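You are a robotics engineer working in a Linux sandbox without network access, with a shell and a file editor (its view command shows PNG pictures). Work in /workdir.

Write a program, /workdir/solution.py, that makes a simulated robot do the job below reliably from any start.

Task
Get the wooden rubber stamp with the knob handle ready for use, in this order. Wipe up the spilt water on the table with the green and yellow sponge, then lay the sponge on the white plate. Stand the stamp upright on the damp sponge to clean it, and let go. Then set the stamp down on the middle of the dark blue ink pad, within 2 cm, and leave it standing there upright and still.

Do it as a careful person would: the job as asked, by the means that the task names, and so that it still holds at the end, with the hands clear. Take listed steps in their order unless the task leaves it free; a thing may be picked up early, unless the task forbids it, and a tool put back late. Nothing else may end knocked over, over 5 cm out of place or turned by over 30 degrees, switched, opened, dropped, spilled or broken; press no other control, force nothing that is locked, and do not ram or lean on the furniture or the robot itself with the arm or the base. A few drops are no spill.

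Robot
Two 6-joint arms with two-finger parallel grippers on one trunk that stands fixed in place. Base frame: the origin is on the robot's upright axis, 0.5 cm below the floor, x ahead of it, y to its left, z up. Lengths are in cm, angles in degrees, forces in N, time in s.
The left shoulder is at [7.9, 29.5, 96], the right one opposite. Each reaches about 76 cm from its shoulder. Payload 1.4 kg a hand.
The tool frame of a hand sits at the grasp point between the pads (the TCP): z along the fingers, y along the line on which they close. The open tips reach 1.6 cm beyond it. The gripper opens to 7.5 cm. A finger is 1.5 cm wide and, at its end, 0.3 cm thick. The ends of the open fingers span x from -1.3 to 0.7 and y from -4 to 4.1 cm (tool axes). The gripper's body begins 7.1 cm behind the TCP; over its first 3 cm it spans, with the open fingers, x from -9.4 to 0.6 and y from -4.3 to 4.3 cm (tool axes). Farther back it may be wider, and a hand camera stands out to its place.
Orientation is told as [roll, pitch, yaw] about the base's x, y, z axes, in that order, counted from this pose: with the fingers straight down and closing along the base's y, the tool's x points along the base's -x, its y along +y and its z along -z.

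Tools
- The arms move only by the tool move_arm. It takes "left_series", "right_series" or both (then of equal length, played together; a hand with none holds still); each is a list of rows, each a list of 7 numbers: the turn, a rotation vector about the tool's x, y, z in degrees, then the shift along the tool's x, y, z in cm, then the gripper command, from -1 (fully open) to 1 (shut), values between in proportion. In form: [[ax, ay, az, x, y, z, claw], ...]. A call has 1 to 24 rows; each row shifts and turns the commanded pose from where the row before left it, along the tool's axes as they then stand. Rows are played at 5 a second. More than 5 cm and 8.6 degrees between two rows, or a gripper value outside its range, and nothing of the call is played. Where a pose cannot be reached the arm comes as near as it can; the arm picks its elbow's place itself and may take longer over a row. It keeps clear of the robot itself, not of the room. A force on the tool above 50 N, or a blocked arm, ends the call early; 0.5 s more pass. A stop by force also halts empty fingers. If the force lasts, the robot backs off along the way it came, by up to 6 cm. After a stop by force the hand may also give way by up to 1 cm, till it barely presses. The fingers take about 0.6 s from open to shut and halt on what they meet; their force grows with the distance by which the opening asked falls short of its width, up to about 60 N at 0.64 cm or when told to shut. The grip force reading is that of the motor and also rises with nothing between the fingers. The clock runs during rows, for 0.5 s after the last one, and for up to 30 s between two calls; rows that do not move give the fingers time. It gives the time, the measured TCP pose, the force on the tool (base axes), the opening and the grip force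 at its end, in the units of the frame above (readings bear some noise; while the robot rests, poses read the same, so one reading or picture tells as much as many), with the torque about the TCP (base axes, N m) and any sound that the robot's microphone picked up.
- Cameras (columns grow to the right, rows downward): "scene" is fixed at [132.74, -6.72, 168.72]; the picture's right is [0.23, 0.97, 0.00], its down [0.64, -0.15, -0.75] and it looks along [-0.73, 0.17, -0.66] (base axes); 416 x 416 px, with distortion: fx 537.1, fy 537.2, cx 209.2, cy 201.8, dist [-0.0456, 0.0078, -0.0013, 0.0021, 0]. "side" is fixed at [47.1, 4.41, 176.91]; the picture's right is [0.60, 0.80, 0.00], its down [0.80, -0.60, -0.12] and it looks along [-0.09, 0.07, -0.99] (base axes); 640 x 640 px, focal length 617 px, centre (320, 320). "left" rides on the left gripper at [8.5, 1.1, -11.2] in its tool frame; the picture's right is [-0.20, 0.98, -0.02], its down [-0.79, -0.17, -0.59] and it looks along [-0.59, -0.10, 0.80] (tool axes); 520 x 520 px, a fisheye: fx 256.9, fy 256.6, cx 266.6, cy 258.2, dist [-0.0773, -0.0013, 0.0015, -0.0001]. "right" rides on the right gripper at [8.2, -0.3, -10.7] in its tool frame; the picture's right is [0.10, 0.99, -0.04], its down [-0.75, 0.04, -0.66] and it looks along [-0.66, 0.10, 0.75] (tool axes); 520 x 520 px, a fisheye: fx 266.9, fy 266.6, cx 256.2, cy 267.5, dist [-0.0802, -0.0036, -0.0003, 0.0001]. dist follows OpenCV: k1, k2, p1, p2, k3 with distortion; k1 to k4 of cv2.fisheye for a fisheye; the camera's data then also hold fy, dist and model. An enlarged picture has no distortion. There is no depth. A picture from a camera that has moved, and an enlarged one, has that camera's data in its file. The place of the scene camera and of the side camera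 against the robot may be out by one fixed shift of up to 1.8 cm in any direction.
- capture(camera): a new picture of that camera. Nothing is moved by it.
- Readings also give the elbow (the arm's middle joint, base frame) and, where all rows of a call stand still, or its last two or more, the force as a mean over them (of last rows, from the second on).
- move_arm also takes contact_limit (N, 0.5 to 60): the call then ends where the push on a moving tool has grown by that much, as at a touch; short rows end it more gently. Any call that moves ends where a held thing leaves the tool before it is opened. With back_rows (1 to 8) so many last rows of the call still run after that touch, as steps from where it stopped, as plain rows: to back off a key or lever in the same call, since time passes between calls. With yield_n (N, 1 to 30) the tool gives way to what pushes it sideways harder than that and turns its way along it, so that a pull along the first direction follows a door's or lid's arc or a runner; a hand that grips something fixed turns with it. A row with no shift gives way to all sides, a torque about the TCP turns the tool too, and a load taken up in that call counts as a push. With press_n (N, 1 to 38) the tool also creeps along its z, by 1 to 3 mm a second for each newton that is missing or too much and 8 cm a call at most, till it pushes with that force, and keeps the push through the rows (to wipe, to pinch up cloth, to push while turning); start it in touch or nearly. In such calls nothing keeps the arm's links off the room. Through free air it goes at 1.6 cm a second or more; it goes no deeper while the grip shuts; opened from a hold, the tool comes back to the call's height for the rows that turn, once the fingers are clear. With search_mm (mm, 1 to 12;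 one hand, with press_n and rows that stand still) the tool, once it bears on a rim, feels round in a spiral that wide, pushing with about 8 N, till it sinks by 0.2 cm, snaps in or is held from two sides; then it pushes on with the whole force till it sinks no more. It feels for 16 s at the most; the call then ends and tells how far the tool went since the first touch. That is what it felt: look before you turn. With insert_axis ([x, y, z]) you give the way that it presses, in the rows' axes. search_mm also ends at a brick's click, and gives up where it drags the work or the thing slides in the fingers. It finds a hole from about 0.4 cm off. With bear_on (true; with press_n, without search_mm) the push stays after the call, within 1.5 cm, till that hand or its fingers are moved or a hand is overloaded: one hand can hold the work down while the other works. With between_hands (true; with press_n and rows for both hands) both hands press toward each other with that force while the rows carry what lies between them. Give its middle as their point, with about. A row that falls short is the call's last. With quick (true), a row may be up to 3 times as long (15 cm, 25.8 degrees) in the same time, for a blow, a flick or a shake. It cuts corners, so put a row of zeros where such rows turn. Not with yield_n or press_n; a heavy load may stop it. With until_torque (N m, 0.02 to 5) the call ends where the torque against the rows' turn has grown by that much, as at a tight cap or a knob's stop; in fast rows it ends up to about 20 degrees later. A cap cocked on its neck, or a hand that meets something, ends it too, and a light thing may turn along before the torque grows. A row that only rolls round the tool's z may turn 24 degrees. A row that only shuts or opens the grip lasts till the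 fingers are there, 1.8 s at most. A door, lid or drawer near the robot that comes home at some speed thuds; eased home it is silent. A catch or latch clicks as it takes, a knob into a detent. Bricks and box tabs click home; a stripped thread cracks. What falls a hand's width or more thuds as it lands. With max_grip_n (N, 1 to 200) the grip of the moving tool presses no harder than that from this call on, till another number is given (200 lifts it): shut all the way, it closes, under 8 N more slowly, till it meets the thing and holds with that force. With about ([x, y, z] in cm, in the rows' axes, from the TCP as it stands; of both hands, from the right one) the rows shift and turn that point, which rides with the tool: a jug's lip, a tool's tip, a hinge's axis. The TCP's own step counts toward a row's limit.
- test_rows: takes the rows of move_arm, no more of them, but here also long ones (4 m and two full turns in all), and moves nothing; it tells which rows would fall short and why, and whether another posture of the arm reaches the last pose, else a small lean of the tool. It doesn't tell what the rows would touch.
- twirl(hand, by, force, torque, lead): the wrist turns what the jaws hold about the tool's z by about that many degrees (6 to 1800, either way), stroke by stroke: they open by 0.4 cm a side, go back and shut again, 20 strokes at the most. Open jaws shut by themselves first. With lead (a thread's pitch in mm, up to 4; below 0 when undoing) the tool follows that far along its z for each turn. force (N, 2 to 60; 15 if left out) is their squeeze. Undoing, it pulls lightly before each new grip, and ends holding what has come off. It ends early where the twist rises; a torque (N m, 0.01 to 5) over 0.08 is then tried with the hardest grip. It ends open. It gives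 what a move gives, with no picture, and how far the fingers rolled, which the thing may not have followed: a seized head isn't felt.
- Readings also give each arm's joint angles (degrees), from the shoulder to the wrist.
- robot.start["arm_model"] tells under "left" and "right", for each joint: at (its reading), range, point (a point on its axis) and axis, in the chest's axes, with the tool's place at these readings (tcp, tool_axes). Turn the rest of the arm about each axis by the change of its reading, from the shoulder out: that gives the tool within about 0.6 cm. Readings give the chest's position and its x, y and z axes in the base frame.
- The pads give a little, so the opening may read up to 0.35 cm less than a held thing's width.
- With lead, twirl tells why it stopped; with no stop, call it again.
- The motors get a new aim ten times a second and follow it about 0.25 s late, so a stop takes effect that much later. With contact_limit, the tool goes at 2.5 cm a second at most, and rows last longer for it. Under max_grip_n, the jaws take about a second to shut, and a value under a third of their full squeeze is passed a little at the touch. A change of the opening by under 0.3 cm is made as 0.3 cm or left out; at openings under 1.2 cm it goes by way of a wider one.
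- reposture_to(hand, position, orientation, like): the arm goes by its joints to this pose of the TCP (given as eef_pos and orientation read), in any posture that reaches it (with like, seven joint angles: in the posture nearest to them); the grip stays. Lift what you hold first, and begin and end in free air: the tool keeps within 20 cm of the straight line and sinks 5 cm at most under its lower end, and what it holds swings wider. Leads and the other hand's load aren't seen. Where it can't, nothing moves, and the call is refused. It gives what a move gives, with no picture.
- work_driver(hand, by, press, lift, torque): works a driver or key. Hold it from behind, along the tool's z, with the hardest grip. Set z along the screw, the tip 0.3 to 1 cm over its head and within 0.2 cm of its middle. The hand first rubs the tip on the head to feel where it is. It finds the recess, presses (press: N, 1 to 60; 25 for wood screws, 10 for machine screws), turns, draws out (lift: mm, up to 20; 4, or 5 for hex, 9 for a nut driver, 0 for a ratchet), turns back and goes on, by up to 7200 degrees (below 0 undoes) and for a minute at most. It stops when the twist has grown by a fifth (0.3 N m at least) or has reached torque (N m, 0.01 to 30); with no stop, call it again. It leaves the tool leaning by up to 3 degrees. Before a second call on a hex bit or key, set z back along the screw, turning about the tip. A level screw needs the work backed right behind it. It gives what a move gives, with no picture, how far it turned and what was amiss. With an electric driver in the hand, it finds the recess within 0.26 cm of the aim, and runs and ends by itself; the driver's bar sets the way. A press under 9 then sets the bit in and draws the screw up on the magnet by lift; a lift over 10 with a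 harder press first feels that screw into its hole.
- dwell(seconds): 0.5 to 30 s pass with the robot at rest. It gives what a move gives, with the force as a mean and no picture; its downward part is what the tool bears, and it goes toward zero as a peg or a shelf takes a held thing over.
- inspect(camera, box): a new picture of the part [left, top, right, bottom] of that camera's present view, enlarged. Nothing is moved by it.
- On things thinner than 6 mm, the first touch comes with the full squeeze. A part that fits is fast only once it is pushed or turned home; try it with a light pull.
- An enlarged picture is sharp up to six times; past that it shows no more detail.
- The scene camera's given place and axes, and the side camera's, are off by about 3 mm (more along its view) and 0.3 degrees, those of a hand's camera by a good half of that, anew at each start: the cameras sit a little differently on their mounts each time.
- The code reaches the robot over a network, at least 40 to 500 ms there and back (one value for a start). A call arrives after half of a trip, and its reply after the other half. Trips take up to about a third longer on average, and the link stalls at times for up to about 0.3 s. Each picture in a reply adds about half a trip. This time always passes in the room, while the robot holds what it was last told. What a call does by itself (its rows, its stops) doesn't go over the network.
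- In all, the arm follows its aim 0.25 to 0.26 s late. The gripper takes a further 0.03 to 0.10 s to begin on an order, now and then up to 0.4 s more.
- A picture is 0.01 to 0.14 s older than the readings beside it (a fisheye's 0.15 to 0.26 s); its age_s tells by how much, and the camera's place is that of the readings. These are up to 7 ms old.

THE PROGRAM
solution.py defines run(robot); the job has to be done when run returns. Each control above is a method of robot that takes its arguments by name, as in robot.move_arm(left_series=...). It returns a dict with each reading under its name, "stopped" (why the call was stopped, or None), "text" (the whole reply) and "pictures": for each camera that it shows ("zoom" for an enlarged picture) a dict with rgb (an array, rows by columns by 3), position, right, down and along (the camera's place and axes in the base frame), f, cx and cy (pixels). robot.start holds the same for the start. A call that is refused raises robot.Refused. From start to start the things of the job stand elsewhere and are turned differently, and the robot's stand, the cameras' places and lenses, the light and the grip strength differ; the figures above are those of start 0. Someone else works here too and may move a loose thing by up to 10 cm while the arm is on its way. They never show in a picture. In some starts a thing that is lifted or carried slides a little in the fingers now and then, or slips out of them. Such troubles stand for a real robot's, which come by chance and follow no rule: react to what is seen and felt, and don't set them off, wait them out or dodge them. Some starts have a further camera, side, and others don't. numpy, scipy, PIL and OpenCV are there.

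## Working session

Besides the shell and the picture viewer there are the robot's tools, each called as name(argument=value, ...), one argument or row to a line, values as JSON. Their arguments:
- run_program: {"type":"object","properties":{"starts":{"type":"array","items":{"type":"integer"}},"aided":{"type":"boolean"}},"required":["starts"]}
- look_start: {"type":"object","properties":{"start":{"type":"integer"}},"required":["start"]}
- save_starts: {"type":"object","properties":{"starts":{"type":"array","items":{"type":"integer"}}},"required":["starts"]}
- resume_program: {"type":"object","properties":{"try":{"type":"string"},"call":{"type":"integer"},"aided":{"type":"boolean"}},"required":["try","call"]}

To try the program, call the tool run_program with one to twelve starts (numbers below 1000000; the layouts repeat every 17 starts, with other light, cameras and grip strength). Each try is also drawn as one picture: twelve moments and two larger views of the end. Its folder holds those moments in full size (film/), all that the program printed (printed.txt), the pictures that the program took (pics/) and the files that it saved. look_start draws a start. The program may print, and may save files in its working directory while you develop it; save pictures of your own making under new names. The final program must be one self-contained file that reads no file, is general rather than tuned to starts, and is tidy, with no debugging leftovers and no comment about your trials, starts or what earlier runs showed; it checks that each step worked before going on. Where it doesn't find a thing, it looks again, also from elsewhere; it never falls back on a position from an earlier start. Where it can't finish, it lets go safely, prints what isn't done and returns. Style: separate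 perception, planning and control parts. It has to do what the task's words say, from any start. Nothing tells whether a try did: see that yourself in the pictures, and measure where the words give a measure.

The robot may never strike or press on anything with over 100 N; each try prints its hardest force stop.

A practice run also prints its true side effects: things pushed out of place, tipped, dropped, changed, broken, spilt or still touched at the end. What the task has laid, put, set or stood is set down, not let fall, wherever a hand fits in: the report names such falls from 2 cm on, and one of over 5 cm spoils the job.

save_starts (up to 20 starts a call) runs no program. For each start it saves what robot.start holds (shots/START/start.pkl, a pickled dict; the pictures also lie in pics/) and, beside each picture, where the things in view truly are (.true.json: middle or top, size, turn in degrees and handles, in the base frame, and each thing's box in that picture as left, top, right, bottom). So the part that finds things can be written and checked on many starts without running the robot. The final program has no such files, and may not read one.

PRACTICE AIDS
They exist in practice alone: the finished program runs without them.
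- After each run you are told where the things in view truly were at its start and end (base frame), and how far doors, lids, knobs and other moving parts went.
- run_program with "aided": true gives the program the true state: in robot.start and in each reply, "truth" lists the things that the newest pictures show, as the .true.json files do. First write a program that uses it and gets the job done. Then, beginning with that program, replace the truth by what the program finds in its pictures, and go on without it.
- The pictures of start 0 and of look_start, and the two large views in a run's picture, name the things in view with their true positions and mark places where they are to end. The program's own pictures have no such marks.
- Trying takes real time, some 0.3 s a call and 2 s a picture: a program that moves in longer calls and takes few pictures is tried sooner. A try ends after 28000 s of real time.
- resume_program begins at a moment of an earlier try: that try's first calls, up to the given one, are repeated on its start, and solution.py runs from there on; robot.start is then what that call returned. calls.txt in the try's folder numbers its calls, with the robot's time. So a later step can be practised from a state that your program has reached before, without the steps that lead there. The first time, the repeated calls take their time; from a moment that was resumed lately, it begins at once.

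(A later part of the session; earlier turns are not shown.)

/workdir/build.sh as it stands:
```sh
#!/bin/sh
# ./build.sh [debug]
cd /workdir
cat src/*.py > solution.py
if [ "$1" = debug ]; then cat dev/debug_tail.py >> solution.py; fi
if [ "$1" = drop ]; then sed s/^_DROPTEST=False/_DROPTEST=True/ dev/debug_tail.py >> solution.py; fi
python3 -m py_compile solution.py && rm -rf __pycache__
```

```bash
cd /workdir && cat src/40_control*; cat dev/debug_tail.py
```

```text
# ----------------------------------------------------------------------------
# Control: one arm
# ----------------------------------------------------------------------------

MAX_ROWS = 24
GRIP_WIDTH = {"sponge": 5.0, "stamp": 0.0}


def claw(width):
    return 1 - 2 * width / OPEN


class Hand:
    """Moves one arm and its gripper to true poses."""

    def __init__(self, robot, world, arm):
        self.robot, self.world, self.arm = robot, world, arm
        self.planner = Planner(world, arm)
        self.aim, self.width = arm.read_pose, OPEN  # as last commanded

    @property
    def pose(self):
        return self.arm.hand.pose

    @property
    def lag(self):
        """How far the tool has stayed above its command."""
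        return self.arm.read_pose[2, 3] - self.aim[2, 3]

    @property
    def load(self):
        return next((t for t in self.world.things.values() if t.parent is self.arm.hand), None)

    @property
    def feels_load(self):
        return self.arm.opening > 0.8 and self.arm.squeeze > 1.5

    def aimed_angles(self):
        return self.arm.kinematics.solve(self.aim[None], 0)[0][0]

    def send(self, rows):
        """Plays the rows; tells whether they ran to their end.

        A soft thing can be reported lost while the fingers still hold it, which is no mishap.
        """
        reply = self.robot.move_arm(**{f"{self.arm.side}_series": np.array(rows).tolist()})
        self.world.take_readings(reply)
        for row in rows:
            self.aim = self.aim @ frame(row[3:6], turn(row[:3]))
        if reply["stopped"]:
            self.aim = self.arm.read_pose
            if "left the tool" not in reply["stopped"]:
                raise Mishap(reply["stopped"])
        if self.load and self.width < OPEN and not self.feels_load:
            raise Mishap(f"the {self.load.name} has slipped")
        return not reply["stopped"]

    def play(self, angles):
        """Moves through these joint angles, one set to a row."""
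        ahead = [self.arm.kinematics.forward(row)[0] for row in angles]
        while ahead:
            aims = [self.aim]
            for aim in ahead:
                aims += between(aims[-1], aim, 4.5, 8)
            steps = [inverse(a) @ b for a, b in zip(aims, aims[1:])]
            rows = [[*turn_vector(s[:3, :3]), *s[:3, 3], claw(self.width)] for s in steps]
            if all(self.send(rows[k:k + MAX_ROWS]) for k in range(0, len(rows), MAX_ROWS)):
                return
            ahead = ahead[np.argmin([sum(gap(aim, self.aim)) for aim in ahead]) + 1:]

    def follow(self, path, pace):
        """Moves along the poses at up to pace cm a row; each call starts and ends gently."""
        path = [self.pose, *path]
        times = np.cumsum([0] + [max(gap(a, b) / np.array([pace, 2.8 * pace])) + 1e-6
                                 for a, b in zip(path, path[1:])])
        angles = self.arm.solve(path)[0]
        fading = np.maximum(1 - times / min(times[-1], 2), 0)
        angles += np.outer(fading, self.aimed_angles() - angles[0])
        halts = np.linspace(0, times[-1], int(times[-1] / (MAX_ROWS - 4)) + 2)
        for begin, end in zip(halts, halts[1:]):
            ramp = np.minimum(np.arange(int(end - begin) + 3) + 1, 3)
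            speed = np.minimum(ramp, ramp[::-1])
            marks = begin + (end - begin) * np.cumsum(speed) / speed.sum()
            self.play(np.column_stack([np.interp(marks, times, joint) for joint in angles.T]))

    def move(self, goal, pace=1.2):
        """Moves straight toward the goal, as far as the joints allow."""
        path = np.array([self.pose] + between(self.pose, goal, 1, 3))
        spare = self.arm.solve(path)[1]
        self.follow(path[np.minimum.accumulate(spare) >= min(0, spare[0])], pace)

    def travel(self, goal):
        self.follow(self.planner.route(goal, self.load), 1.8 if self.load else 2.8)

    def creep(self, goal, tolerance=0.25):
        """Closes in on a goal nearby, making up for the joints' friction."""
        wanted = self.arm.solve([goal])[0][0]
        for _ in range(6):
            distance, swing = gap(self.pose, goal)
            if distance < tolerance and swing < 2.5:
                return
            if gap(self.aim, self.arm.read_pose)[0] > 2.5:
                break
            shares = np.linspace(0, 0.9, int(max(distance / 0.5, swing / 3)) + 3)[1:]
            self.play(self.aimed_angles() + np.outer(shares, wanted - self.arm.angles))
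        if gap(self.pose, goal)[0] > 0.7:
            raise Mishap(f"the {self.arm.side} hand is held up")

    def raise_aim(self, height):
        count = int(abs(height)) + 2
        self.send([[0, 0, 0, *self.aim[2, :3] * height / count, claw(self.width)]] * count)

    def lower(self, height):
        """Goes straight down till the load bears, as is expected with the tool at that height."""
        for _ in range(20):
            before = self.pose[2, 3]
            step = np.clip(before - height, 0.3, 0.8)
            self.raise_aim(-step)
            above, stalled = self.pose[2, 3] - height, before - self.pose[2, 3] < 0.4 * step
            if above < -0.5 or (stalled and (above < 0.3 and self.lag > 0.3 or self.lag > 1.5)):
                return

    def grip(self, width):
        """Brings the fingers slowly to that opening."""
        self.width = width
        for count in (7, 3, 3, 3, 3, 3):
            widths = np.linspace(np.clip(self.arm.opening, 0, OPEN), width, count)[1:]
            with suppress(Mishap):
                if self.send([[0] * 6 + [claw(w)] for w in widths]):
                    return
        raise Mishap(f"the {self.arm.side} fingers are held up")

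    def park(self):
        rest = lookout(self.arm)
        if gap(self.pose, rest)[0] > 4:
            self.travel(rest)


# ----------------------------------------------------------------------------
# Control: the job
# ----------------------------------------------------------------------------

TRIES = 10  # rounds that a step may take
LEEWAY = {"plate": 2.5, "sponge": 2.2, "pad": 1.4}  # how far from the middle a thing may rest


class Job:
    """The steps of the job. Each makes one try, and tells whether it has seen its work done."""

    def __init__(self, robot):
        self.robot = robot
        self.world = World(robot.start)
        self.plate, self.pad, self.sponge, self.stamp = self.world.things.values()
        self.hands = [Hand(robot, self.world, arm) for arm in self.world.arms.values()]
        self.planners = [hand.planner for hand in self.hands]
        self.puddle = self.water = np.zeros((0, 3))

    # Looking

    def capture(self, name):
        return self.world.picture(name, self.robot.capture(camera=name)["pictures"][name])

    def enlarge(self, name, picture, points):
        """Enlarged pictures round those of the points that the picture covers."""
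        size, zooms = np.array(picture.rgb.shape[1::-1]), []
        for point in points:
            if picture.covers(picture.pixels(point)):
                half = min(12 * picture.density(point), size.min() / 2 - 1)
                pixel = np.clip(picture.pixels(point), half, size - 1 - half)
                box = np.r_[pixel - half, pixel + half].astype(int).tolist()
                data = self.robot.inspect(camera=name, box=box)["pictures"]["zoom"]
                zooms.append(self.world.picture(name, data, picture.wood))
        return zooms

    def look(self, hands, *points):
        """Updates the world from the fixed cameras, enlarged at the points, and these hands'."""
        pictures = []
        for name in self.world.fixed:
            picture = self.capture(name)
            pictures += [picture] + self.enlarge(name, picture, points)
        pictures += [self.capture(hand.arm.side) for hand in hands]
        self.world.update(pictures)
        return pictures

    def views(self, *areas):
        """Looks from one place after another, for as long as the caller asks for more.

        The areas, which are arrays of points, get a closer look first.
        """
        middles = [area.mean(0) for area in areas]
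        yield self.look(self.hands, *middles)
        for hand, area in product(sorted(self.hands, key=lambda hand: not hand.load), areas):
            with suppress(NoWay):
                hand.travel(hand.planner.viewpoint(area, hand.load))
                yield self.look(self.hands, *middles)
                self.clear()
        for hand in self.hands:
            if hand.load:
                self.carry(hand, None)
                yield self.look(self.hands, *middles)
        for hand in self.hands:
            for heading, reach in () if hand.load else ((20, 34), (50, 25)):
                with suppress(NoWay):
                    hand.travel(lookout(hand.arm, heading, reach))
                    yield self.look(self.hands, *middles)
            self.clear()

    def find(self, *things):
        """Parks the empty hands and makes sure of where the things are."""
        self.clear()
        views = self.views(*(apply(t.pose, t.points) for t in things if not (t.sure or t.parent)))
        while missing := [t.name for t in things if not (t.sure or t.parent)]:
            if next(views, None) is None:
                raise Trouble(f"I can't find the {' or the '.join(missing)}")
        self.clear()

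    def watch(self, hand):
        """Looks how the load sits in the hand."""
        self.look([hand], hand.load.centre)

    # Handling

    def clear(self):
        for hand in self.hands:
            if not hand.load:
                hand.park()

    def take(self, thing, support, water=None):
        """Gives the hand that holds the thing, picking it up first if need be."""
        for hand in self.hands:
            if hand.load is thing:
                return hand
        stops, planned = Stops(self.planners, thing, support), thing.pose
        plans = [(*hand.planner.grasp(thing, stops, water), hand) for hand in self.hands]
        cost, grip, hand = min(plans, key=lambda plan: plan[0])
        if not np.isfinite(cost):
            raise Mishap(f"no hand can bring the {thing.name} to the {support.name}")
        for go, distance in ((hand.travel, 7), (hand.move, 3.2)):
            go(backed_off(thing.pose @ grip, distance))
            self.look([hand], thing.centre)
            shift, swing = gap(thing.pose, planned)
            if not thing.sure or shift > 1.5 or swing > 15:
                raise Mishap(f"the {thing.name} isn't where it was")
        for distance, tolerance in ((2.8, 0.25), (1.2, 0.35), (0, 0.22)):
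            hand.creep(backed_off(thing.pose @ grip, distance), tolerance)
        hand.grip(GRIP_WIDTH[thing.name])
        self.world.hold(thing, hand.arm, inverse(hand.pose) @ thing.pose)
        if not hand.feels_load:
            raise Mishap(f"the fingers have missed the {thing.name}")
        self.lift(hand)
        self.watch(hand)
        return hand

    def lift(self, hand):
        """Raises the load clear of what it stood on."""
        thing = hand.load
        for _ in range(3):
            lack = self.world.ground(thing.name, thing.centre) + HOVER - thing.lowest
            if lack < 1:
                return
            hand.raise_aim(lack + max(hand.lag + 1, 0))

    def carry(self, hand, support):
        """Brings the load over its next stop; gives that, and whether it is on the support."""
        thing, grip = hand.load, inverse(hand.load.local)
        stops = Stops(self.planners, thing, support)
        (cost,) = hand.planner.placing(thing, grip[None], stops)
        if not np.isfinite(cost.min()):
            self.put_aside(hand, here=support is None)
            raise Mishap(f"the {thing.name} can't be brought on as it was held")
        goal = stops.poses[cost.argmin()]
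        hand.travel(shifted(goal @ grip, HOVER * UP))
        return goal, cost.argmin() < stops.on_support

    def set_down(self, hand, support):
        """Sets the load down on the support, or on the table on its way there."""
        thing = hand.load
        goal, arrived = self.carry(hand, support)
        before = support.top if arrived else None
        self.watch(hand)
        if arrived:
            if not support.sure or np.linalg.norm(support.top - before) > 1.5:
                raise Mishap(f"the {support.name} isn't where it was")
            goal = shifted(goal, support.top - before)
        if gap(thing.pose, goal)[1] > 12:
            raise Mishap(f"the {thing.name} has turned in the fingers")
        tool = goal @ inverse(thing.local)
        hand.move(shifted(tool, 1.2 * UP))
        hand.creep(shifted(tool, 0.8 * UP), 0.35)
        hand.lower(tool[2, 3])
        self.watch(hand)
        if arrived and not (support.sure and thing.rests_on(support.top, LEEWAY[support.name])):
            raise Mishap(f"the {thing.name} doesn't sit well on the {support.name}")
        self.let_go(hand)
        hand.park()

    def put_aside(self, hand, here=False):
        """Sets the load down on a free part of the table, or else by feel right where it is."""
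        with suppress(Mishap):
            if not here:
                self.set_down(hand, None)
        if hand.load:
            hand.lower(self.world.table + 2.2)
            self.let_go(hand)

    def let_go(self, hand):
        """Opens the fingers and draws them clear."""
        if hand.lag > 0.8:
            hand.raise_aim(hand.lag - 0.3)
        if hand.width < OPEN:
            hand.grip(OPEN)
        if hand.load:
            self.world.release(hand.load)
        if hand.pose[2, 3] < self.world.table + 16:
            hand.move(backed_off(hand.pose, 7))

    def recover(self):
        """Gets into the clear after a mishap, keeping what is still held, and looks round."""
        self.world.take_readings(self.robot.dwell(seconds=0.5))
        for hand in self.hands:
            if hand.load and hand.feels_load:
                self.lift(hand)
            else:
                self.let_go(hand)
        self.look(self.hands)

    def give_up(self):
        """Sets down what is held and parks the arms."""
        for hand in self.hands:
            with suppress(Trouble, self.robot.Refused):
                if hand.load:
                    self.put_aside(hand)
            with suppress(Trouble, self.robot.Refused):
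                self.let_go(hand)
                hand.park()

    # Steps

    def persist(self, step):
        """Repeats the step till it has worked."""
        mishap = None
        for _ in range(TRIES):
            try:
                if mishap:
                    self.recover()
                mishap = None
                if step():
                    return
            except Mishap as error:
                mishap = error
                print(f"Trying again: {mishap}")
        raise Trouble(mishap or "it didn't work out in several tries")

    def take_bearings(self):
        """Measures the table's height and the hands' true poses before anything moves."""
        world = self.world
        pictures = {name: self.capture(name) for name in world.cameras}
        for thing in world.things.values():
            any(world.search(thing, [pictures[name]], WORK_AREA) for name in world.fixed)
        if not world.standing():
            self.clear()
            return False
        places = [thing.centre for thing in world.standing()]
        world.calibrate([picture for name in world.fixed
                         for picture in [pictures[name]] + self.enlarge(name, pictures[name], places)])
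        world.update(list(pictures.values()))
        return True

    def survey(self):
        self.clear()
        for pictures in self.views():
            self.puddle = self.water = self.world.map_table(pictures)
            if len(self.puddle) and all(thing.sure for thing in self.world.things.values()):
                return True
        missing = [thing.name for thing in self.world.things.values() if not thing.sure]
        raise Trouble(f"I can't find the {' or the '.join(missing) or 'water'}")

    def wipe(self):
        self.find(self.sponge, self.plate)
        hand = self.take(self.sponge, self.plate, self.water)
        cost, ends = hand.planner.strokes(self.sponge, inverse(self.sponge.local), self.water)
        if not np.isfinite(cost):
            self.set_down(hand, None)
            return False
        hand.travel(shifted(ends[0] @ inverse(self.sponge.local), HOVER * UP))
        self.watch(hand)
        if gap(self.sponge.pose, ends[0])[1] > 12:
            raise Mishap("the sponge has turned in the fingers")
        near, far = ends @ inverse(self.sponge.local)
        for goal in (near, far, near, far, near):
            hand.move(pressing(hand.arm, goal), 1.0)
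        self.lift(hand)
        self.watch(hand)
        self.carry(hand, self.plate)
        return self.table_is_dry()

    def table_is_dry(self):
        """Looks for water that is left. A speck that has outlasted a wipe of its own is none."""
        shown = np.zeros(len(self.puddle), bool)
        for pictures in self.views(self.puddle):
            left, in_view = self.world.water_left(pictures, self.puddle)
            shown |= in_view
            stain = self.water is not self.puddle and len(self.water) / 2 < len(left) < 40
            if len(left) > 8 and not stain:
                self.water = left
                return False
            if shown.mean() > 0.95:
                break
        if shown.mean() < 0.5:
            raise Trouble("I can't see whether the table is dry")
        return True

    def bring(self, thing, support):
        self.find(thing, support)
        if thing.parent is None and thing.rests_on(support.top, LEEWAY[support.name]):
            return True
        self.set_down(self.take(thing, support), support)
        return False

    def check(self):
        """Sees that everything still holds a moment later, with the hands clear."""
        self.robot.dwell(seconds=1)
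        self.look(self.hands, self.stamp.centre)
        return self.bring(self.sponge, self.plate) and self.bring(self.stamp, self.pad)


def run(robot):
    job = Job(robot)
    steps = {
        "measure the table": job.take_bearings,
        "find the things and the water": job.survey,
        "wipe up the water": job.wipe,
        "lay the sponge on the plate": lambda: job.bring(job.sponge, job.plate),
        "stand the stamp on the sponge": lambda: job.bring(job.stamp, job.sponge),
        "stand the stamp on the ink pad": lambda: job.bring(job.stamp, job.pad),
        "check the result": job.check,
    }
    for index, step in enumerate(steps.values()):
        try:
            job.persist(step)
        except (Trouble, robot.Refused) as trouble:
            job.give_up()
            print(f"Stopped: {trouble}. Not done: {', '.join(list(steps)[index:])}.")
            return
    print("Done: the table is dry, the sponge is on the plate and the stamp stands on the ink pad.")


# ---- DEBUG TAIL (development only) ----
import pickle, time, traceback, sys
np.set_printoptions(precision=2, suppress=True, linewidth=200)
_DROPTEST=False
_NAMES={'sponge':'sponge','plate':'side plate','pad':'ink pad','stamp':'rubber stamp'}
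class _Spy:
    def __init__(s, robot):
        s.r=robot; s.Refused=robot.Refused; s.start=dict(robot.start); s.truth={}; s.clock=0
        NOSIDE=int(robot.start['pictures']['scene']['rgb'].sum())%2; print('NOSIDE',NOSIDE)
        if NOSIDE: s.start['pictures']={k:v for k,v in s.start['pictures'].items() if k!='side'}
        s.log=[('start',{},s.strip(s.start))]
    def drop(s,kw):
        f=sys._getframe(2); hd=f.f_locals['self']; st=[]
        while f: st.append(f.f_code.co_name); f=f.f_back
        if not hd.load or 'travel' not in st: return
        if 'rng' not in s.__dict__:
            s.rng=np.random.default_rng(int(s.r.start['pictures']['scene']['rgb'].sum())); s.due={'sponge':s.rng.integers(2,60),'stamp':s.rng.integers(3,50)}
        rows=list(kw.values())[0]; n=hd.load.name; k=s.due[n]; s.due[n]-=len(rows)
        if 0<=k<len(rows):
            k=max(0,min(k,len(rows)-4)); print('DROPTEST',n,'row',k,'of',len(rows))
            for r in rows[k:k+3]: r[6]=claw(7.2 if n=='sponge' else 3.8)
    def strip(s,rep):
        for o in rep.get('truth') or []: s.truth[o['name']]=o
        d=dict(rep); d['pictures']={k:{a:b for a,b in v.items() if a!='rgb'} for k,v in (rep.get('pictures') or {}).items()}
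        return d
    def __getattr__(s,name):
        def call(**kw):
            if name=='move_arm' and _DROPTEST: s.drop(kw)
            rep=getattr(s.r,name)(**kw); s.log.append((name,kw,s.strip(rep)))
            if name=='move_arm':
                h='left' if 'left_series' in kw else 'right'
                f=sys._getframe(2); st=[]
                while f and f.f_code.co_name not in('run',): st.append(f.f_code.co_name); f=f.f_back
                hd=sys._getframe(1).f_locals['self']; aim=hd.aim
                for r in kw[h+'_series']: aim=aim@frame(r[3:6],turn(r[:3]))
                print(f"{len(s.log)-1} t{rep['clock']:.0f} {h[0]} {'>'.join(x for x in st[::-1] if x not in ('follow','persist','bring','play','<lambda>','_spy_look'))} n{len(kw[h+'_series'])} p{np.array(rep[h+'_eef_pos'])} e{np.array(rep[h+'_eef_pos'])-aim[:3,3]} T{180-tilt_of(aim):.0f} F{rep.get(h+'_mean force',rep[h+'_force'])} o{rep[h+'_opening']} g{rep[h+'_finger_force']}", rep['stopped'] or '', *[f'{k}:{v}' for k,v in rep.items() if 'sound' in k or 'hear' in k or 'short' in k])
            return rep
        return call
_look=Job.look
def _spy_look(self,hands,*a,**k):
    t0=time.process_time(); out=_look(self,hands,*a,**k); W=self.world; tr=self.robot.truth
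    def mid(t): return apply(t.pose,UP*t.points[:,2].max()/2*t.scale)
    if tr and not hasattr(self,'_off'): self._off=np.median([mid(t)-tr[_NAMES[n]]['centre'] for n,t in W.things.items() if t.known and _NAMES[n] in tr],0); print('offset',self._off,'table',W.table-self._off[2],tr['ink pad']['foot_top_z'],np.array([t.scale for t in W.things.values()]))
    line=[]
    for n,t in W.things.items():
        if not t.known: line.append(n+' ???'); continue
        E=W.fit(out,[t],[],(0.3,)); s=f"{n[:3]}{'*' if t.parent else ''}{'' if t.sure else ' UNSEEN'} {agreement(E):.2f}"
        o=tr.get(_NAMES[n]); d=mid(t)-(self._off+o['centre'] if o else 0)
        last=getattr(t,'_last',None); t._last=mid(t)
        if t.parent or last is None or np.linalg.norm(last-mid(t))>0.3 or (o and np.linalg.norm(d)>0.3): s+=f" {d.round(1)} z{apply(t.pose,t.points)[:,2].min()-W.table:.1f} tilt {tilt_of(t.pose):.0f}/{o.get('tilt','') if o else ''}"
        line.append(s)
    print(f"   look {len(self.robot.log)-1}:",' | '.join(line),f'cpu {time.process_time()-t0:.1f}')
    return out
Job.look=_spy_look
_wl=World.water_left
def _spy_wl(self,p,w):
    o=_wl(self,p,w); print('   water left',len(o[0]),'shown',o[1].mean(),'puddle',w.mean(0),len(w)/4); return o
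World.water_left=_spy_wl
_run=run
def run(robot):
    import contextlib
    with open('debug.txt','w') as f, contextlib.redirect_stdout(f):
        spy=_Spy(robot)
        try: _run(spy)
        except Exception: traceback.print_exc(file=sys.stdout)
        finally: pickle.dump(spy.log,open('log.pkl','wb'))
    L=open('debug.txt').read().splitlines()
    print(*[l[:110] for l in L[:-1] if l.startswith(('Trying','NOSIDE'))],L[-1][:4 if L[-1].startswith('Done') else 110],sep=' | ')
```

```bash
cd /workdir && ./build.sh debug && ls runs | tail -20
```

```text
009_start16
009_start4
009_start5
009_start6
009_start8
009_start9
010_start100
010_start101
010_start102
010_start103
010_start104
010_start105
010_start106
010_start108
010_start109
010_start111
010_start113
010_start115
011_start111
012_start111
```

run_program(
  starts=[107,110,112,114,116,128,126,134,137,140,145,151],
)

```text
start 107: the program ran to its end; ended at 178 s after 149 calls; force stops 0; side effects: none; picture: runs/013_start107/film.png
truly, at the start (base frame, cm): sponge middle [31.7, 4.3, 77.1]; side plate middle [58.3, -12.7, 76.5], turned 172.0 degrees; rubber stamp middle [56.3, 27.3, 79.4], turned 43.0 degrees; ink pad middle [57.5, 19.1, 76.2], turned 35.0 degrees
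truly, at the end (base frame, cm): sponge middle [58.6, -13.0, 77.7]; side plate middle [58.3, -12.7, 76.5], turned 172.0 degrees; rubber stamp middle [57.9, 19.2, 80.8], turned 41.0 degrees; ink pad middle [57.7, 19.1, 76.2], turned 35.0 degrees
truly, parts that move: television remote back button slides from 0 (shut) to 2 (open) mm: -0 at the start, -0 to -0 on the way, -0 at the end; television remote three button slides from 0 (shut) to 2 (open) mm: -0 at the start, -0 to -0 on the way, -0 at the end; television remote two button slides from 0 (shut) to 2 (open) mm: -0 at the start, -0 to -0 on the way, -0 at the end; television remote one button slides from 0 (shut) to 2 (open) mm: -0 at the start, -0 to -0 on the way, -0 at the end; label printer print button slides from 0 (shut) to 3 (open) mm: -0 at the start, -0 to -0 on the way, -0 at the end; loan scanner return button slides from 0 (shut) to 3 (open) mm: -0 at the start, -0 to -0 on the way, -0 at the end; pedestal pen drawer slides from 0 (shut) to 380 (open) mm: 0 at the start, 0 to 0 on the way, 0 at the end; television remote mute button slides from 0 (shut) to 2 (open) mm: -0 at the start, -0 to -0 on the way, -0 at the end
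NOSIDE 1 | Done

start 110: the program ran to its end; ended at 167 s after 199 calls; force stops 0; side effects: none; picture: runs/013_start110/film.png
truly, at the start (base frame, cm): sponge middle [32.3, 0.6, 78.5]; side plate middle [47.0, -13.9, 77.8], turned -129.0 degrees; rubber stamp middle [50.3, 24.4, 80.8], turned 57.0 degrees; ink pad middle [57.0, 5.8, 77.5], turned 120.0 degrees; loan scanner middle [44.7, 54.2, 94.1], turned -46.0 degrees; loan scanner return button middle [55.5, 59.1, 82.5], slid to -0.0 (shut 0.0, open 0.3)
truly, at the end (base frame, cm): sponge middle [47.1, -13.8, 79.1]; side plate middle [47.2, -13.8, 77.8], turned -129.0 degrees; rubber stamp middle [57.0, 6.1, 82.2], turned 30.0 degrees; ink pad middle [57.0, 5.8, 77.5], turned 120.0 degrees; loan scanner middle [44.7, 54.2, 94.1], turned -46.0 degrees
truly, parts that move: loan scanner return button slides from 0 (shut) to 3 (open) mm: -0 at the start, -0 to -0 on the way, -0 at the end; label printer print button slides from 0 (shut) to 3 (open) mm: -0 at the start, -0 to -0 on the way, -0 at the end; pedestal pen drawer slides from 0 (shut) to 380 (open) mm: 45.1 at the start, 45.1 to 45.1 on the way, 45.1 at the end; loan scanner lend button slides from 0 (shut) to 3 (open) mm: -0 at the start, -0 to -0 on the way, -0 at the end; television remote back button slides from 0 (shut) to 2 (open) mm: -0 at the start, -0 to -0 on the way, -0 at the end; television remote three button slides from 0 (shut) to 2 (open) mm: -0 at the start, -0 to -0 on the way, -0 at the end; television remote two button slides from 0 (shut) to 2 (open) mm: -0 at the start, -0 to -0 on the way, -0 at the end; television remote one button slides from 0 (shut) to 2 (open) mm: -0 at the start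, -0 to -0 on the way, -0 at the end
NOSIDE 0 | Done

start 112: the program ran to its end; ended at 214 s after 160 calls; force stops 0; side effects: none; picture: runs/013_start112/film.png
truly, at the start (base frame, cm): sponge middle [37.1, 5.7, 77.6]; side plate middle [49.3, -19.9, 76.9], turned 148.0 degrees; rubber stamp middle [41.7, 18.4, 79.9], turned 23.0 degrees; ink pad middle [57.9, 15.7, 76.7], turned -66.0 degrees; television remote three button middle [61.8, 48.2, 78.5], slid to -0.0 (shut 0.0, open 0.2)
truly, at the end (base frame, cm): sponge middle [49.1, -19.9, 78.2]; side plate middle [49.3, -19.9, 76.9], turned 148.0 degrees; rubber stamp middle [58.5, 15.9, 81.3], turned 11.0 degrees; ink pad middle [57.9, 15.7, 76.7], turned -66.0 degrees
truly, parts that move: television remote three button slides from 0 (shut) to 2 (open) mm: -0 at the start, -0 to -0 on the way, -0 at the end; label printer print button slides from 0 (shut) to 3 (open) mm: -0 at the start, -0 to -0 on the way, -0 at the end; loan scanner return button slides from 0 (shut) to 3 (open) mm: -0 at the start, -0 to -0 on the way, -0 at the end; air conditioner remote turbo button slides from 0 (shut) to 2 (open) mm: -0 at the start, -0 to -0 on the way, -0 at the end; air conditioner remote eco button slides from 0 (shut) to 2 (open) mm: -0 at the start, -0 to -0 on the way, -0 at the end; label printer lid turns from 0 (shut) to 100 (open) degrees: -0 at the start, -0 to -0 on the way, -0 at the end; air conditioner remote warmer button slides from 0 (shut) to 2 (open) mm: -0 at the start, -0 to -0 on the way, -0 at the end; air conditioner remote cooler button slides from 0 (shut) to 2 (open) mm: -0 at the start, -0 to -0 on the way, -0 at the end
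NOSIDE 1 | Done

start 114: the program ran to its end; ended at 230 s after 205 calls; force stops 0; side effects: none; picture: runs/013_start114/film.png
truly, at the start (base frame, cm): sponge middle [27.4, 7.8, 78.3]; side plate middle [57.5, -11.9, 77.6], turned -133.0 degrees; rubber stamp middle [42.5, 28.1, 80.6], turned 50.0 degrees; ink pad middle [55.6, 30.2, 77.4], turned 32.0 degrees; loan scanner middle [41.7, 59.2, 93.9], turned -43.0 degrees; television remote three button middle [60.3, 56.6, 79.2], slid to -0.0 (shut 0.0, open 0.2); loan scanner return button middle [52.2, 64.7, 82.4], slid to -0.0 (shut 0.0, open 0.3)
truly, at the end (base frame, cm): sponge middle [57.6, -11.8, 78.9]; side plate middle [57.5, -11.9, 77.6], turned -133.0 degrees; rubber stamp middle [56.0, 30.1, 82.0], turned 50.0 degrees; ink pad middle [55.8, 30.2, 77.4], turned 32.0 degrees
truly, parts that move: television remote three button slides from 0 (shut) to 2 (open) mm: -0 at the start, -0 to -0 on the way, -0 at the end; loan scanner return button slides from 0 (shut) to 3 (open) mm: -0 at the start, -0 to -0 on the way, -0 at the end; pedestal pen drawer slides from 0 (shut) to 380 (open) mm: 65.8 at the start, 65.8 to 65.8 on the way, 65.8 at the end; loan scanner lend button slides from 0 (shut) to 3 (open) mm: -0 at the start, -0 to -0 on the way, -0 at the end; television remote back button slides from 0 (shut) to 2 (open) mm: -0 at the start, -0 to -0 on the way, -0 at the end; television remote two button slides from 0 (shut) to 2 (open) mm: -0 at the start, -0 to -0 on the way, -0 at the end; television remote one button slides from 0 (shut) to 2 (open) mm: -0 at the start, -0 to -0 on the way, -0 at the end; television remote mute button slides from 0 (shut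) to 2 (open) mm: -0 at the start, -0 to -0 on the way, -0 at the end
NOSIDE 0 | Done

start 116: the program ran to its end; ended at 173 s after 156 calls; force stops 0; side effects: none; picture: runs/013_start116/film.png
truly, at the start (base frame, cm): sponge middle [43.6, -1.9, 77.9]; side plate middle [52.9, -17.2, 77.2], turned 41.0 degrees; rubber stamp middle [50.7, 6.4, 80.2], turned 28.0 degrees; ink pad middle [54.4, 15.4, 77.0], turned -44.0 degrees
truly, at the end (base frame, cm): sponge middle [52.8, -17.3, 78.5]; side plate middle [52.9, -17.2, 77.2], turned 41.0 degrees; rubber stamp middle [54.8, 15.4, 81.6], turned 30.0 degrees; ink pad middle [54.5, 15.4, 77.0], turned -44.0 degrees; loan scanner middle [41.9, 56.3, 93.5], turned -45.0 degrees
truly, parts that move: television remote back button slides from 0 (shut) to 2 (open) mm: -0 at the start, -0 to -0 on the way, -0 at the end; television remote three button slides from 0 (shut) to 2 (open) mm: -0 at the start, -0 to -0 on the way, -0 at the end; television remote two button slides from 0 (shut) to 2 (open) mm: -0 at the start, -0 to -0 on the way, -0 at the end; television remote one button slides from 0 (shut) to 2 (open) mm: -0 at the start, -0 to -0 on the way, -0 at the end; label printer print button slides from 0 (shut) to 3 (open) mm: -0 at the start, -0 to -0 on the way, -0 at the end; label printer lid turns from 0 (shut) to 100 (open) degrees: -0 at the start, -0 to -0 on the way, -0 at the end; air conditioner remote turbo button slides from 0 (shut) to 2 (open) mm: -0 at the start, -0 to -0 on the way, -0 at the end; air conditioner remote eco button slides from 0 (shut) to 2 (open) mm: -0 at the start, -0 to -0 on the way, -0 at the end
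NOSIDE 1 | Done

start 128: the program ran to its end; ended at 235 s after 177 calls; force stops 0; side effects: none; picture: runs/013_start128/film.png
truly, at the start (base frame, cm): sponge middle [45.1, 1.4, 77.7]; side plate middle [58.8, -21.0, 77.1], turned -180.0 degrees; rubber stamp middle [47.9, 23.3, 80.1], turned 33.0 degrees; ink pad middle [63.3, 9.5, 76.8], turned 179.0 degrees
truly, at the end (base frame, cm): sponge middle [58.7, -20.9, 78.3]; side plate middle [58.8, -21.0, 77.1], turned -180.0 degrees; rubber stamp middle [63.4, 9.7, 81.5], turned 10.0 degrees; ink pad middle [63.4, 9.5, 76.8], turned 179.0 degrees
truly, parts that move: pedestal pen drawer slides from 0 (shut) to 380 (open) mm: 0 at the start, 0 to 0 on the way, 0 at the end; television remote three button slides from 0 (shut) to 2 (open) mm: -0 at the start, -0 to -0 on the way, -0 at the end; television remote back button slides from 0 (shut) to 2 (open) mm: -0 at the start, -0 to -0 on the way, -0 at the end; television remote one button slides from 0 (shut) to 2 (open) mm: -0 at the start, -0 to -0 on the way, -0 at the end; loan scanner return button slides from 0 (shut) to 3 (open) mm: -0 at the start, -0 to -0 on the way, -0 at the end; loan scanner lend button slides from 0 (shut) to 3 (open) mm: -0 at the start, -0 to -0 on the way, -0 at the end; label printer print button slides from 0 (shut) to 3 (open) mm: -0 at the start, -0 to -0 on the way, -0 at the end; label printer lid turns from 0 (shut) to 100 (open) degrees: -0 at the start, -0 to -0 on the way, -0 at the end
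NOSIDE 1 | Done

start 126: the program ran to its end; ended at 254 s after 204 calls; force stops 0; side effects: none; picture: runs/013_start126/film.png
truly, at the start (base frame, cm): sponge middle [31.6, -8.0, 78.5]; side plate middle [46.3, -20.6, 77.9], turned -6.0 degrees; rubber stamp middle [29.8, 9.1, 80.8], turned 27.0 degrees; ink pad middle [52.2, 16.6, 77.6], turned 121.0 degrees
truly, at the end (base frame, cm): sponge middle [46.5, -20.7, 79.1]; side plate middle [46.3, -20.6, 77.9], turned -6.0 degrees; rubber stamp middle [52.6, 16.5, 82.2], turned 10.0 degrees; ink pad middle [52.2, 16.6, 77.6], turned 121.0 degrees; loan scanner middle [45.1, 51.8, 94.1], turned -51.0 degrees; loan scanner return button middle [56.3, 55.7, 82.6], slid to -0.0 (shut 0.0, open 0.3); loan scanner lend button middle [51.3, 61.9, 82.6], slid to -0.0 (shut 0.0, open 0.3)
truly, parts that move: loan scanner return button slides from 0 (shut) to 3 (open) mm: -0 at the start, -0 to -0 on the way, -0 at the end; loan scanner lend button slides from 0 (shut) to 3 (open) mm: -0 at the start, -0 to -0 on the way, -0 at the end; label printer print button slides from 0 (shut) to 3 (open) mm: -0 at the start, -0 to -0 on the way, -0 at the end; label printer lid turns from 0 (shut) to 100 (open) degrees: -0 at the start, -0 to -0 on the way, -0 at the end; air conditioner remote turbo button slides from 0 (shut) to 2 (open) mm: -0 at the start, -0 to -0 on the way, -0 at the end; pedestal pen drawer slides from 0 (shut) to 380 (open) mm: 41.9 at the start, 41.9 to 41.9 on the way, 41.9 at the end; television remote back button slides from 0 (shut) to 2 (open) mm: -0 at the start, -0 to -0 on the way, -0 at the end; television remote three button slides from 0 (shut) to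 2 (open) mm: -0 at the start, -0 to -0 on the way, -0 at the end
NOSIDE 0 | Done

start 134: the program ran to its end; ended at 330 s after 353 calls; force stops 0; side effects: none; picture: runs/013_start134/film.png
truly, at the start (base frame, cm): sponge middle [54.9, 8.7, 76.8]; side plate middle [21.9, -6.8, 76.1], turned 20.0 degrees; rubber stamp middle [69.5, -9.0, 79.1], turned -23.0 degrees; ink pad middle [47.0, -17.4, 75.9], turned 115.0 degrees; pencil middle [47.2, -39.7, 75.5], turned -132.0 degrees; pencil middle [43.0, -42.8, 75.5], turned -131.0 degrees; bookplate card middle [25.5, -47.4, 75.2], turned -128.0 degrees
truly, at the end (base frame, cm): sponge middle [21.9, -6.9, 77.4]; side plate middle [21.9, -6.8, 76.1], turned 20.0 degrees; rubber stamp middle [22.0, -6.6, 82.9], turned 39.0 degrees; ink pad middle [47.0, -17.4, 75.9], turned 115.0 degrees; pencil middle [43.0, -42.8, 75.5], turned -131.0 degrees; pencil middle [47.2, -39.7, 75.5], turned -132.0 degrees; bookplate card middle [25.5, -47.4, 75.2], turned -128.0 degrees; pencil middle [43.9, -51.5, 75.5], turned -137.0 degrees
truly, parts that move: label printer print button slides from 0 (shut) to 3 (open) mm: -0 at the start, -0 to -0 on the way, -0 at the end; loan scanner return button slides from 0 (shut) to 3 (open) mm: -0 at the start, -0 to -0 on the way, -0 at the end; air conditioner remote turbo button slides from 0 (shut) to 2 (open) mm: -0 at the start, -0 to -0 on the way, -0 at the end; air conditioner remote eco button slides from 0 (shut) to 2 (open) mm: -0 at the start, -0 to -0 on the way, -0 at the end; air conditioner remote cooler button slides from 0 (shut) to 2 (open) mm: -0 at the start, -0 to -0 on the way, -0 at the end; air conditioner remote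 warmer button slides from 0 (shut) to 2 (open) mm: -0 at the start, -0 to -0 on the way, -0 at the end; air conditioner remote power button slides from 0 (shut) to 2 (open) mm: -0 at the start, -0 to -0 on the way, -0 at the end; label printer lid turns from 0 (shut) to 100 (open) degrees: -0 at the start, -0 to -0 on the way, -0 at the end
NOSIDE 0 | Trying again: the right hand is held up | Trying again: the right hand is held up | Trying again: the right hand is held up | Trying again: the right hand is held up | Trying again: the right hand is held up | Trying again: the right hand is held up | Trying again: the right hand is held up | Trying again: the right hand is held up | Trying again: the right hand is held up | Trying again: the right hand is held up | Stopped: the right hand is held up. Not done: stand the stamp on the ink pad, check the result.

start 137: the program ran to its end; ended at 213 s after 194 calls; force stops 0; side effects: none; picture: runs/013_start137/film.png
truly, at the start (base frame, cm): sponge middle [35.5, 0.1, 77.0]; side plate middle [57.6, -19.7, 76.3], turned -49.0 degrees; rubber stamp middle [42.5, 26.2, 79.3], turned 31.0 degrees; ink pad middle [66.9, 22.6, 76.0], turned 18.0 degrees
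truly, at the end (base frame, cm): sponge middle [57.7, -19.8, 77.6]; side plate middle [57.6, -19.7, 76.3], turned -49.0 degrees; rubber stamp middle [67.0, 22.8, 80.7], turned 51.0 degrees; ink pad middle [66.9, 22.6, 76.0], turned 18.0 degrees
truly, parts that move: television remote back button slides from 0 (shut) to 2 (open) mm: -0 at the start, -0 to -0 on the way, -0 at the end; television remote three button slides from 0 (shut) to 2 (open) mm: -0 at the start, -0 to -0 on the way, -0 at the end; television remote two button slides from 0 (shut) to 2 (open) mm: -0 at the start, -0 to -0 on the way, -0 at the end; television remote one button slides from 0 (shut) to 2 (open) mm: -0 at the start, -0 to -0 on the way, -0 at the end; pedestal pen drawer slides from 0 (shut) to 380 (open) mm: 0 at the start, 0 to 0 on the way, 0 at the end; television remote mute button slides from 0 (shut) to 2 (open) mm: -0 at the start, -0 to -0 on the way, -0 at the end; television remote softer button slides from 0 (shut) to 2 (open) mm: -0 at the start, -0 to -0 on the way, -0 at the end; loan scanner return button slides from 0 (shut) to 3 (open) mm: -0 at the start, -0 to -0 on the way, -0 at the end
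NOSIDE 1 | Done

start 140: the program ran to its end; ended at 383 s after 300 calls; force stops 0; side effects: none; picture: runs/013_start140/film.png
truly, at the start (base frame, cm): sponge middle [45.7, 16.4, 76.7]; side plate middle [60.7, -15.4, 76.1], turned -128.0 degrees; rubber stamp middle [56.0, 31.1, 79.1], turned 25.0 degrees; ink pad middle [67.5, 3.6, 75.8], turned -58.0 degrees
truly, at the end (base frame, cm): sponge middle [60.6, -15.4, 77.4]; side plate middle [60.7, -15.4, 76.1], turned -128.0 degrees; rubber stamp middle [67.8, 3.6, 80.5], turned -20.0 degrees; ink pad middle [67.6, 3.7, 75.8], turned -58.0 degrees
truly, parts that move: pedestal pen drawer slides from 0 (shut) to 380 (open) mm: 0 at the start, 0 to 0 on the way, 0 at the end; television remote back button slides from 0 (shut) to 2 (open) mm: -0 at the start, -0 to -0 on the way, -0 at the end; television remote three button slides from 0 (shut) to 2 (open) mm: -0 at the start, -0 to -0 on the way, -0 at the end; label printer print button slides from 0 (shut) to 3 (open) mm: -0 at the start, -0 to -0 on the way, -0 at the end; television remote two button slides from 0 (shut) to 2 (open) mm: -0 at the start, -0 to -0 on the way, -0 at the end; television remote one button slides from 0 (shut) to 2 (open) mm: -0 at the start, -0 to -0 on the way, -0 at the end; air conditioner remote turbo button slides from 0 (shut) to 2 (open) mm: -0 at the start, -0 to -0 on the way, -0 at the end; television remote mute button slides from 0 (shut) to 2 (open) mm: -0 at the start, -0 to -0 on the way, -0 at the end
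NOSIDE 0 | Done

start 145: the program ran to its end; ended at 196 s after 159 calls; force stops 0; side effects: none; picture: runs/013_start145/film.png
truly, at the start (base frame, cm): sponge middle [45.1, 1.4, 77.7]; side plate middle [58.8, -21.0, 77.1], turned -180.0 degrees; rubber stamp middle [47.9, 23.3, 80.1], turned 33.0 degrees; ink pad middle [63.3, 9.5, 76.8], turned 179.0 degrees; pedestal pen drawer middle [46.2, 34.3, 54.9], slid to 0.0 (shut 0.0, open 38.0)
truly, at the end (base frame, cm): sponge middle [58.7, -21.1, 78.3]; side plate middle [58.8, -21.0, 77.1], turned -180.0 degrees; rubber stamp middle [63.5, 9.6, 81.5], turned 10.0 degrees; ink pad middle [63.4, 9.5, 76.8], turned 179.0 degrees
truly, parts that move: pedestal pen drawer slides from 0 (shut) to 380 (open) mm: 0 at the start, 0 to 0 on the way, 0 at the end; television remote three button slides from 0 (shut) to 2 (open) mm: -0 at the start, -0 to -0 on the way, -0 at the end; television remote back button slides from 0 (shut) to 2 (open) mm: -0 at the start, -0 to -0 on the way, -0 at the end; television remote one button slides from 0 (shut) to 2 (open) mm: -0 at the start, -0 to -0 on the way, -0 at the end; television remote two button slides from 0 (shut) to 2 (open) mm: -0 at the start, -0 to -0 on the way, -0 at the end; air conditioner remote turbo button slides from 0 (shut) to 2 (open) mm: -0 at the start, -0 to -0 on the way, -0 at the end; television remote mute button slides from 0 (shut) to 2 (open) mm: -0 at the start, -0 to -0 on the way, -0 at the end; television remote softer button slides from 0 (shut) to 2 (open) mm: -0 at the start, -0 to -0 on the way, -0 at the end
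NOSIDE 1 | Done

start 151: the program ran to its end; ended at 181 s after 198 calls; force stops 0; side effects: none; picture: runs/013_start151/film.png
truly, at the start (base frame, cm): sponge middle [54.9, 8.7, 76.8]; side plate middle [21.9, -6.8, 76.1], turned 20.0 degrees; rubber stamp middle [69.5, -9.0, 79.1], turned -23.0 degrees; ink pad middle [47.0, -17.4, 75.9], turned 115.0 degrees; pencil middle [47.2, -39.7, 75.5], turned -132.0 degrees; pencil middle [43.0, -42.8, 75.5], turned -131.0 degrees; bookplate card middle [25.5, -47.4, 75.2], turned -128.0 degrees
truly, at the end (base frame, cm): sponge middle [21.6, -6.8, 77.4]; side plate middle [21.9, -6.8, 76.1], turned 20.0 degrees; rubber stamp middle [47.5, -17.5, 80.5], turned 30.0 degrees; ink pad middle [47.0, -17.4, 75.9], turned 115.0 degrees; bookplate card middle [25.5, -47.4, 75.2], turned -128.0 degrees; staple strip middle [21.7, -57.8, 75.5], turned -128.0 degrees; library book middle [-1.9, -46.1, 76.4], turned -38.0 degrees; pencil middle [43.0, -42.8, 75.5], turned -131.0 degrees; staple strip middle [20.4, -59.6, 75.5], turned -128.0 degrees; pencil middle [47.2, -39.7, 75.5], turned -132.0 degrees; pencil middle [43.9, -51.5, 75.5], turned -137.0 degrees; cockled book middle [11.8, -67.9, 76.6], turned -126.0 degrees
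truly, parts that move: television remote back button slides from 0 (shut) to 2 (open) mm: -0 at the start, -0 to -0 on the way, -0 at the end; air conditioner remote turbo button slides from 0 (shut) to 2 (open) mm: -0 at the start, -0 to -0 on the way, -0 at the end; television remote three button slides from 0 (shut) to 2 (open) mm: -0 at the start, -0 to -0 on the way, -0 at the end; label printer print button slides from 0 (shut) to 3 (open) mm: -0 at the start, -0 to -0 on the way, -0 at the end; air conditioner remote eco button slides from 0 (shut) to 2 (open) mm: -0 at the start, -0 to -0 on the way, -0 at the end; air conditioner remote cooler button slides from 0 (shut) to 2 (open) mm: -0 at the start, -0 to -0 on the way, -0 at the end; air conditioner remote warmer button slides from 0 (shut) to 2 (open) mm: -0 at the start, -0 to -0 on the way, -0 at the end; air conditioner remote power button slides from 0 (shut) to 2 (open) mm: -0 at the start, -0 to -0 on the way, -0 at the end
NOSIDE 0 | Done
```

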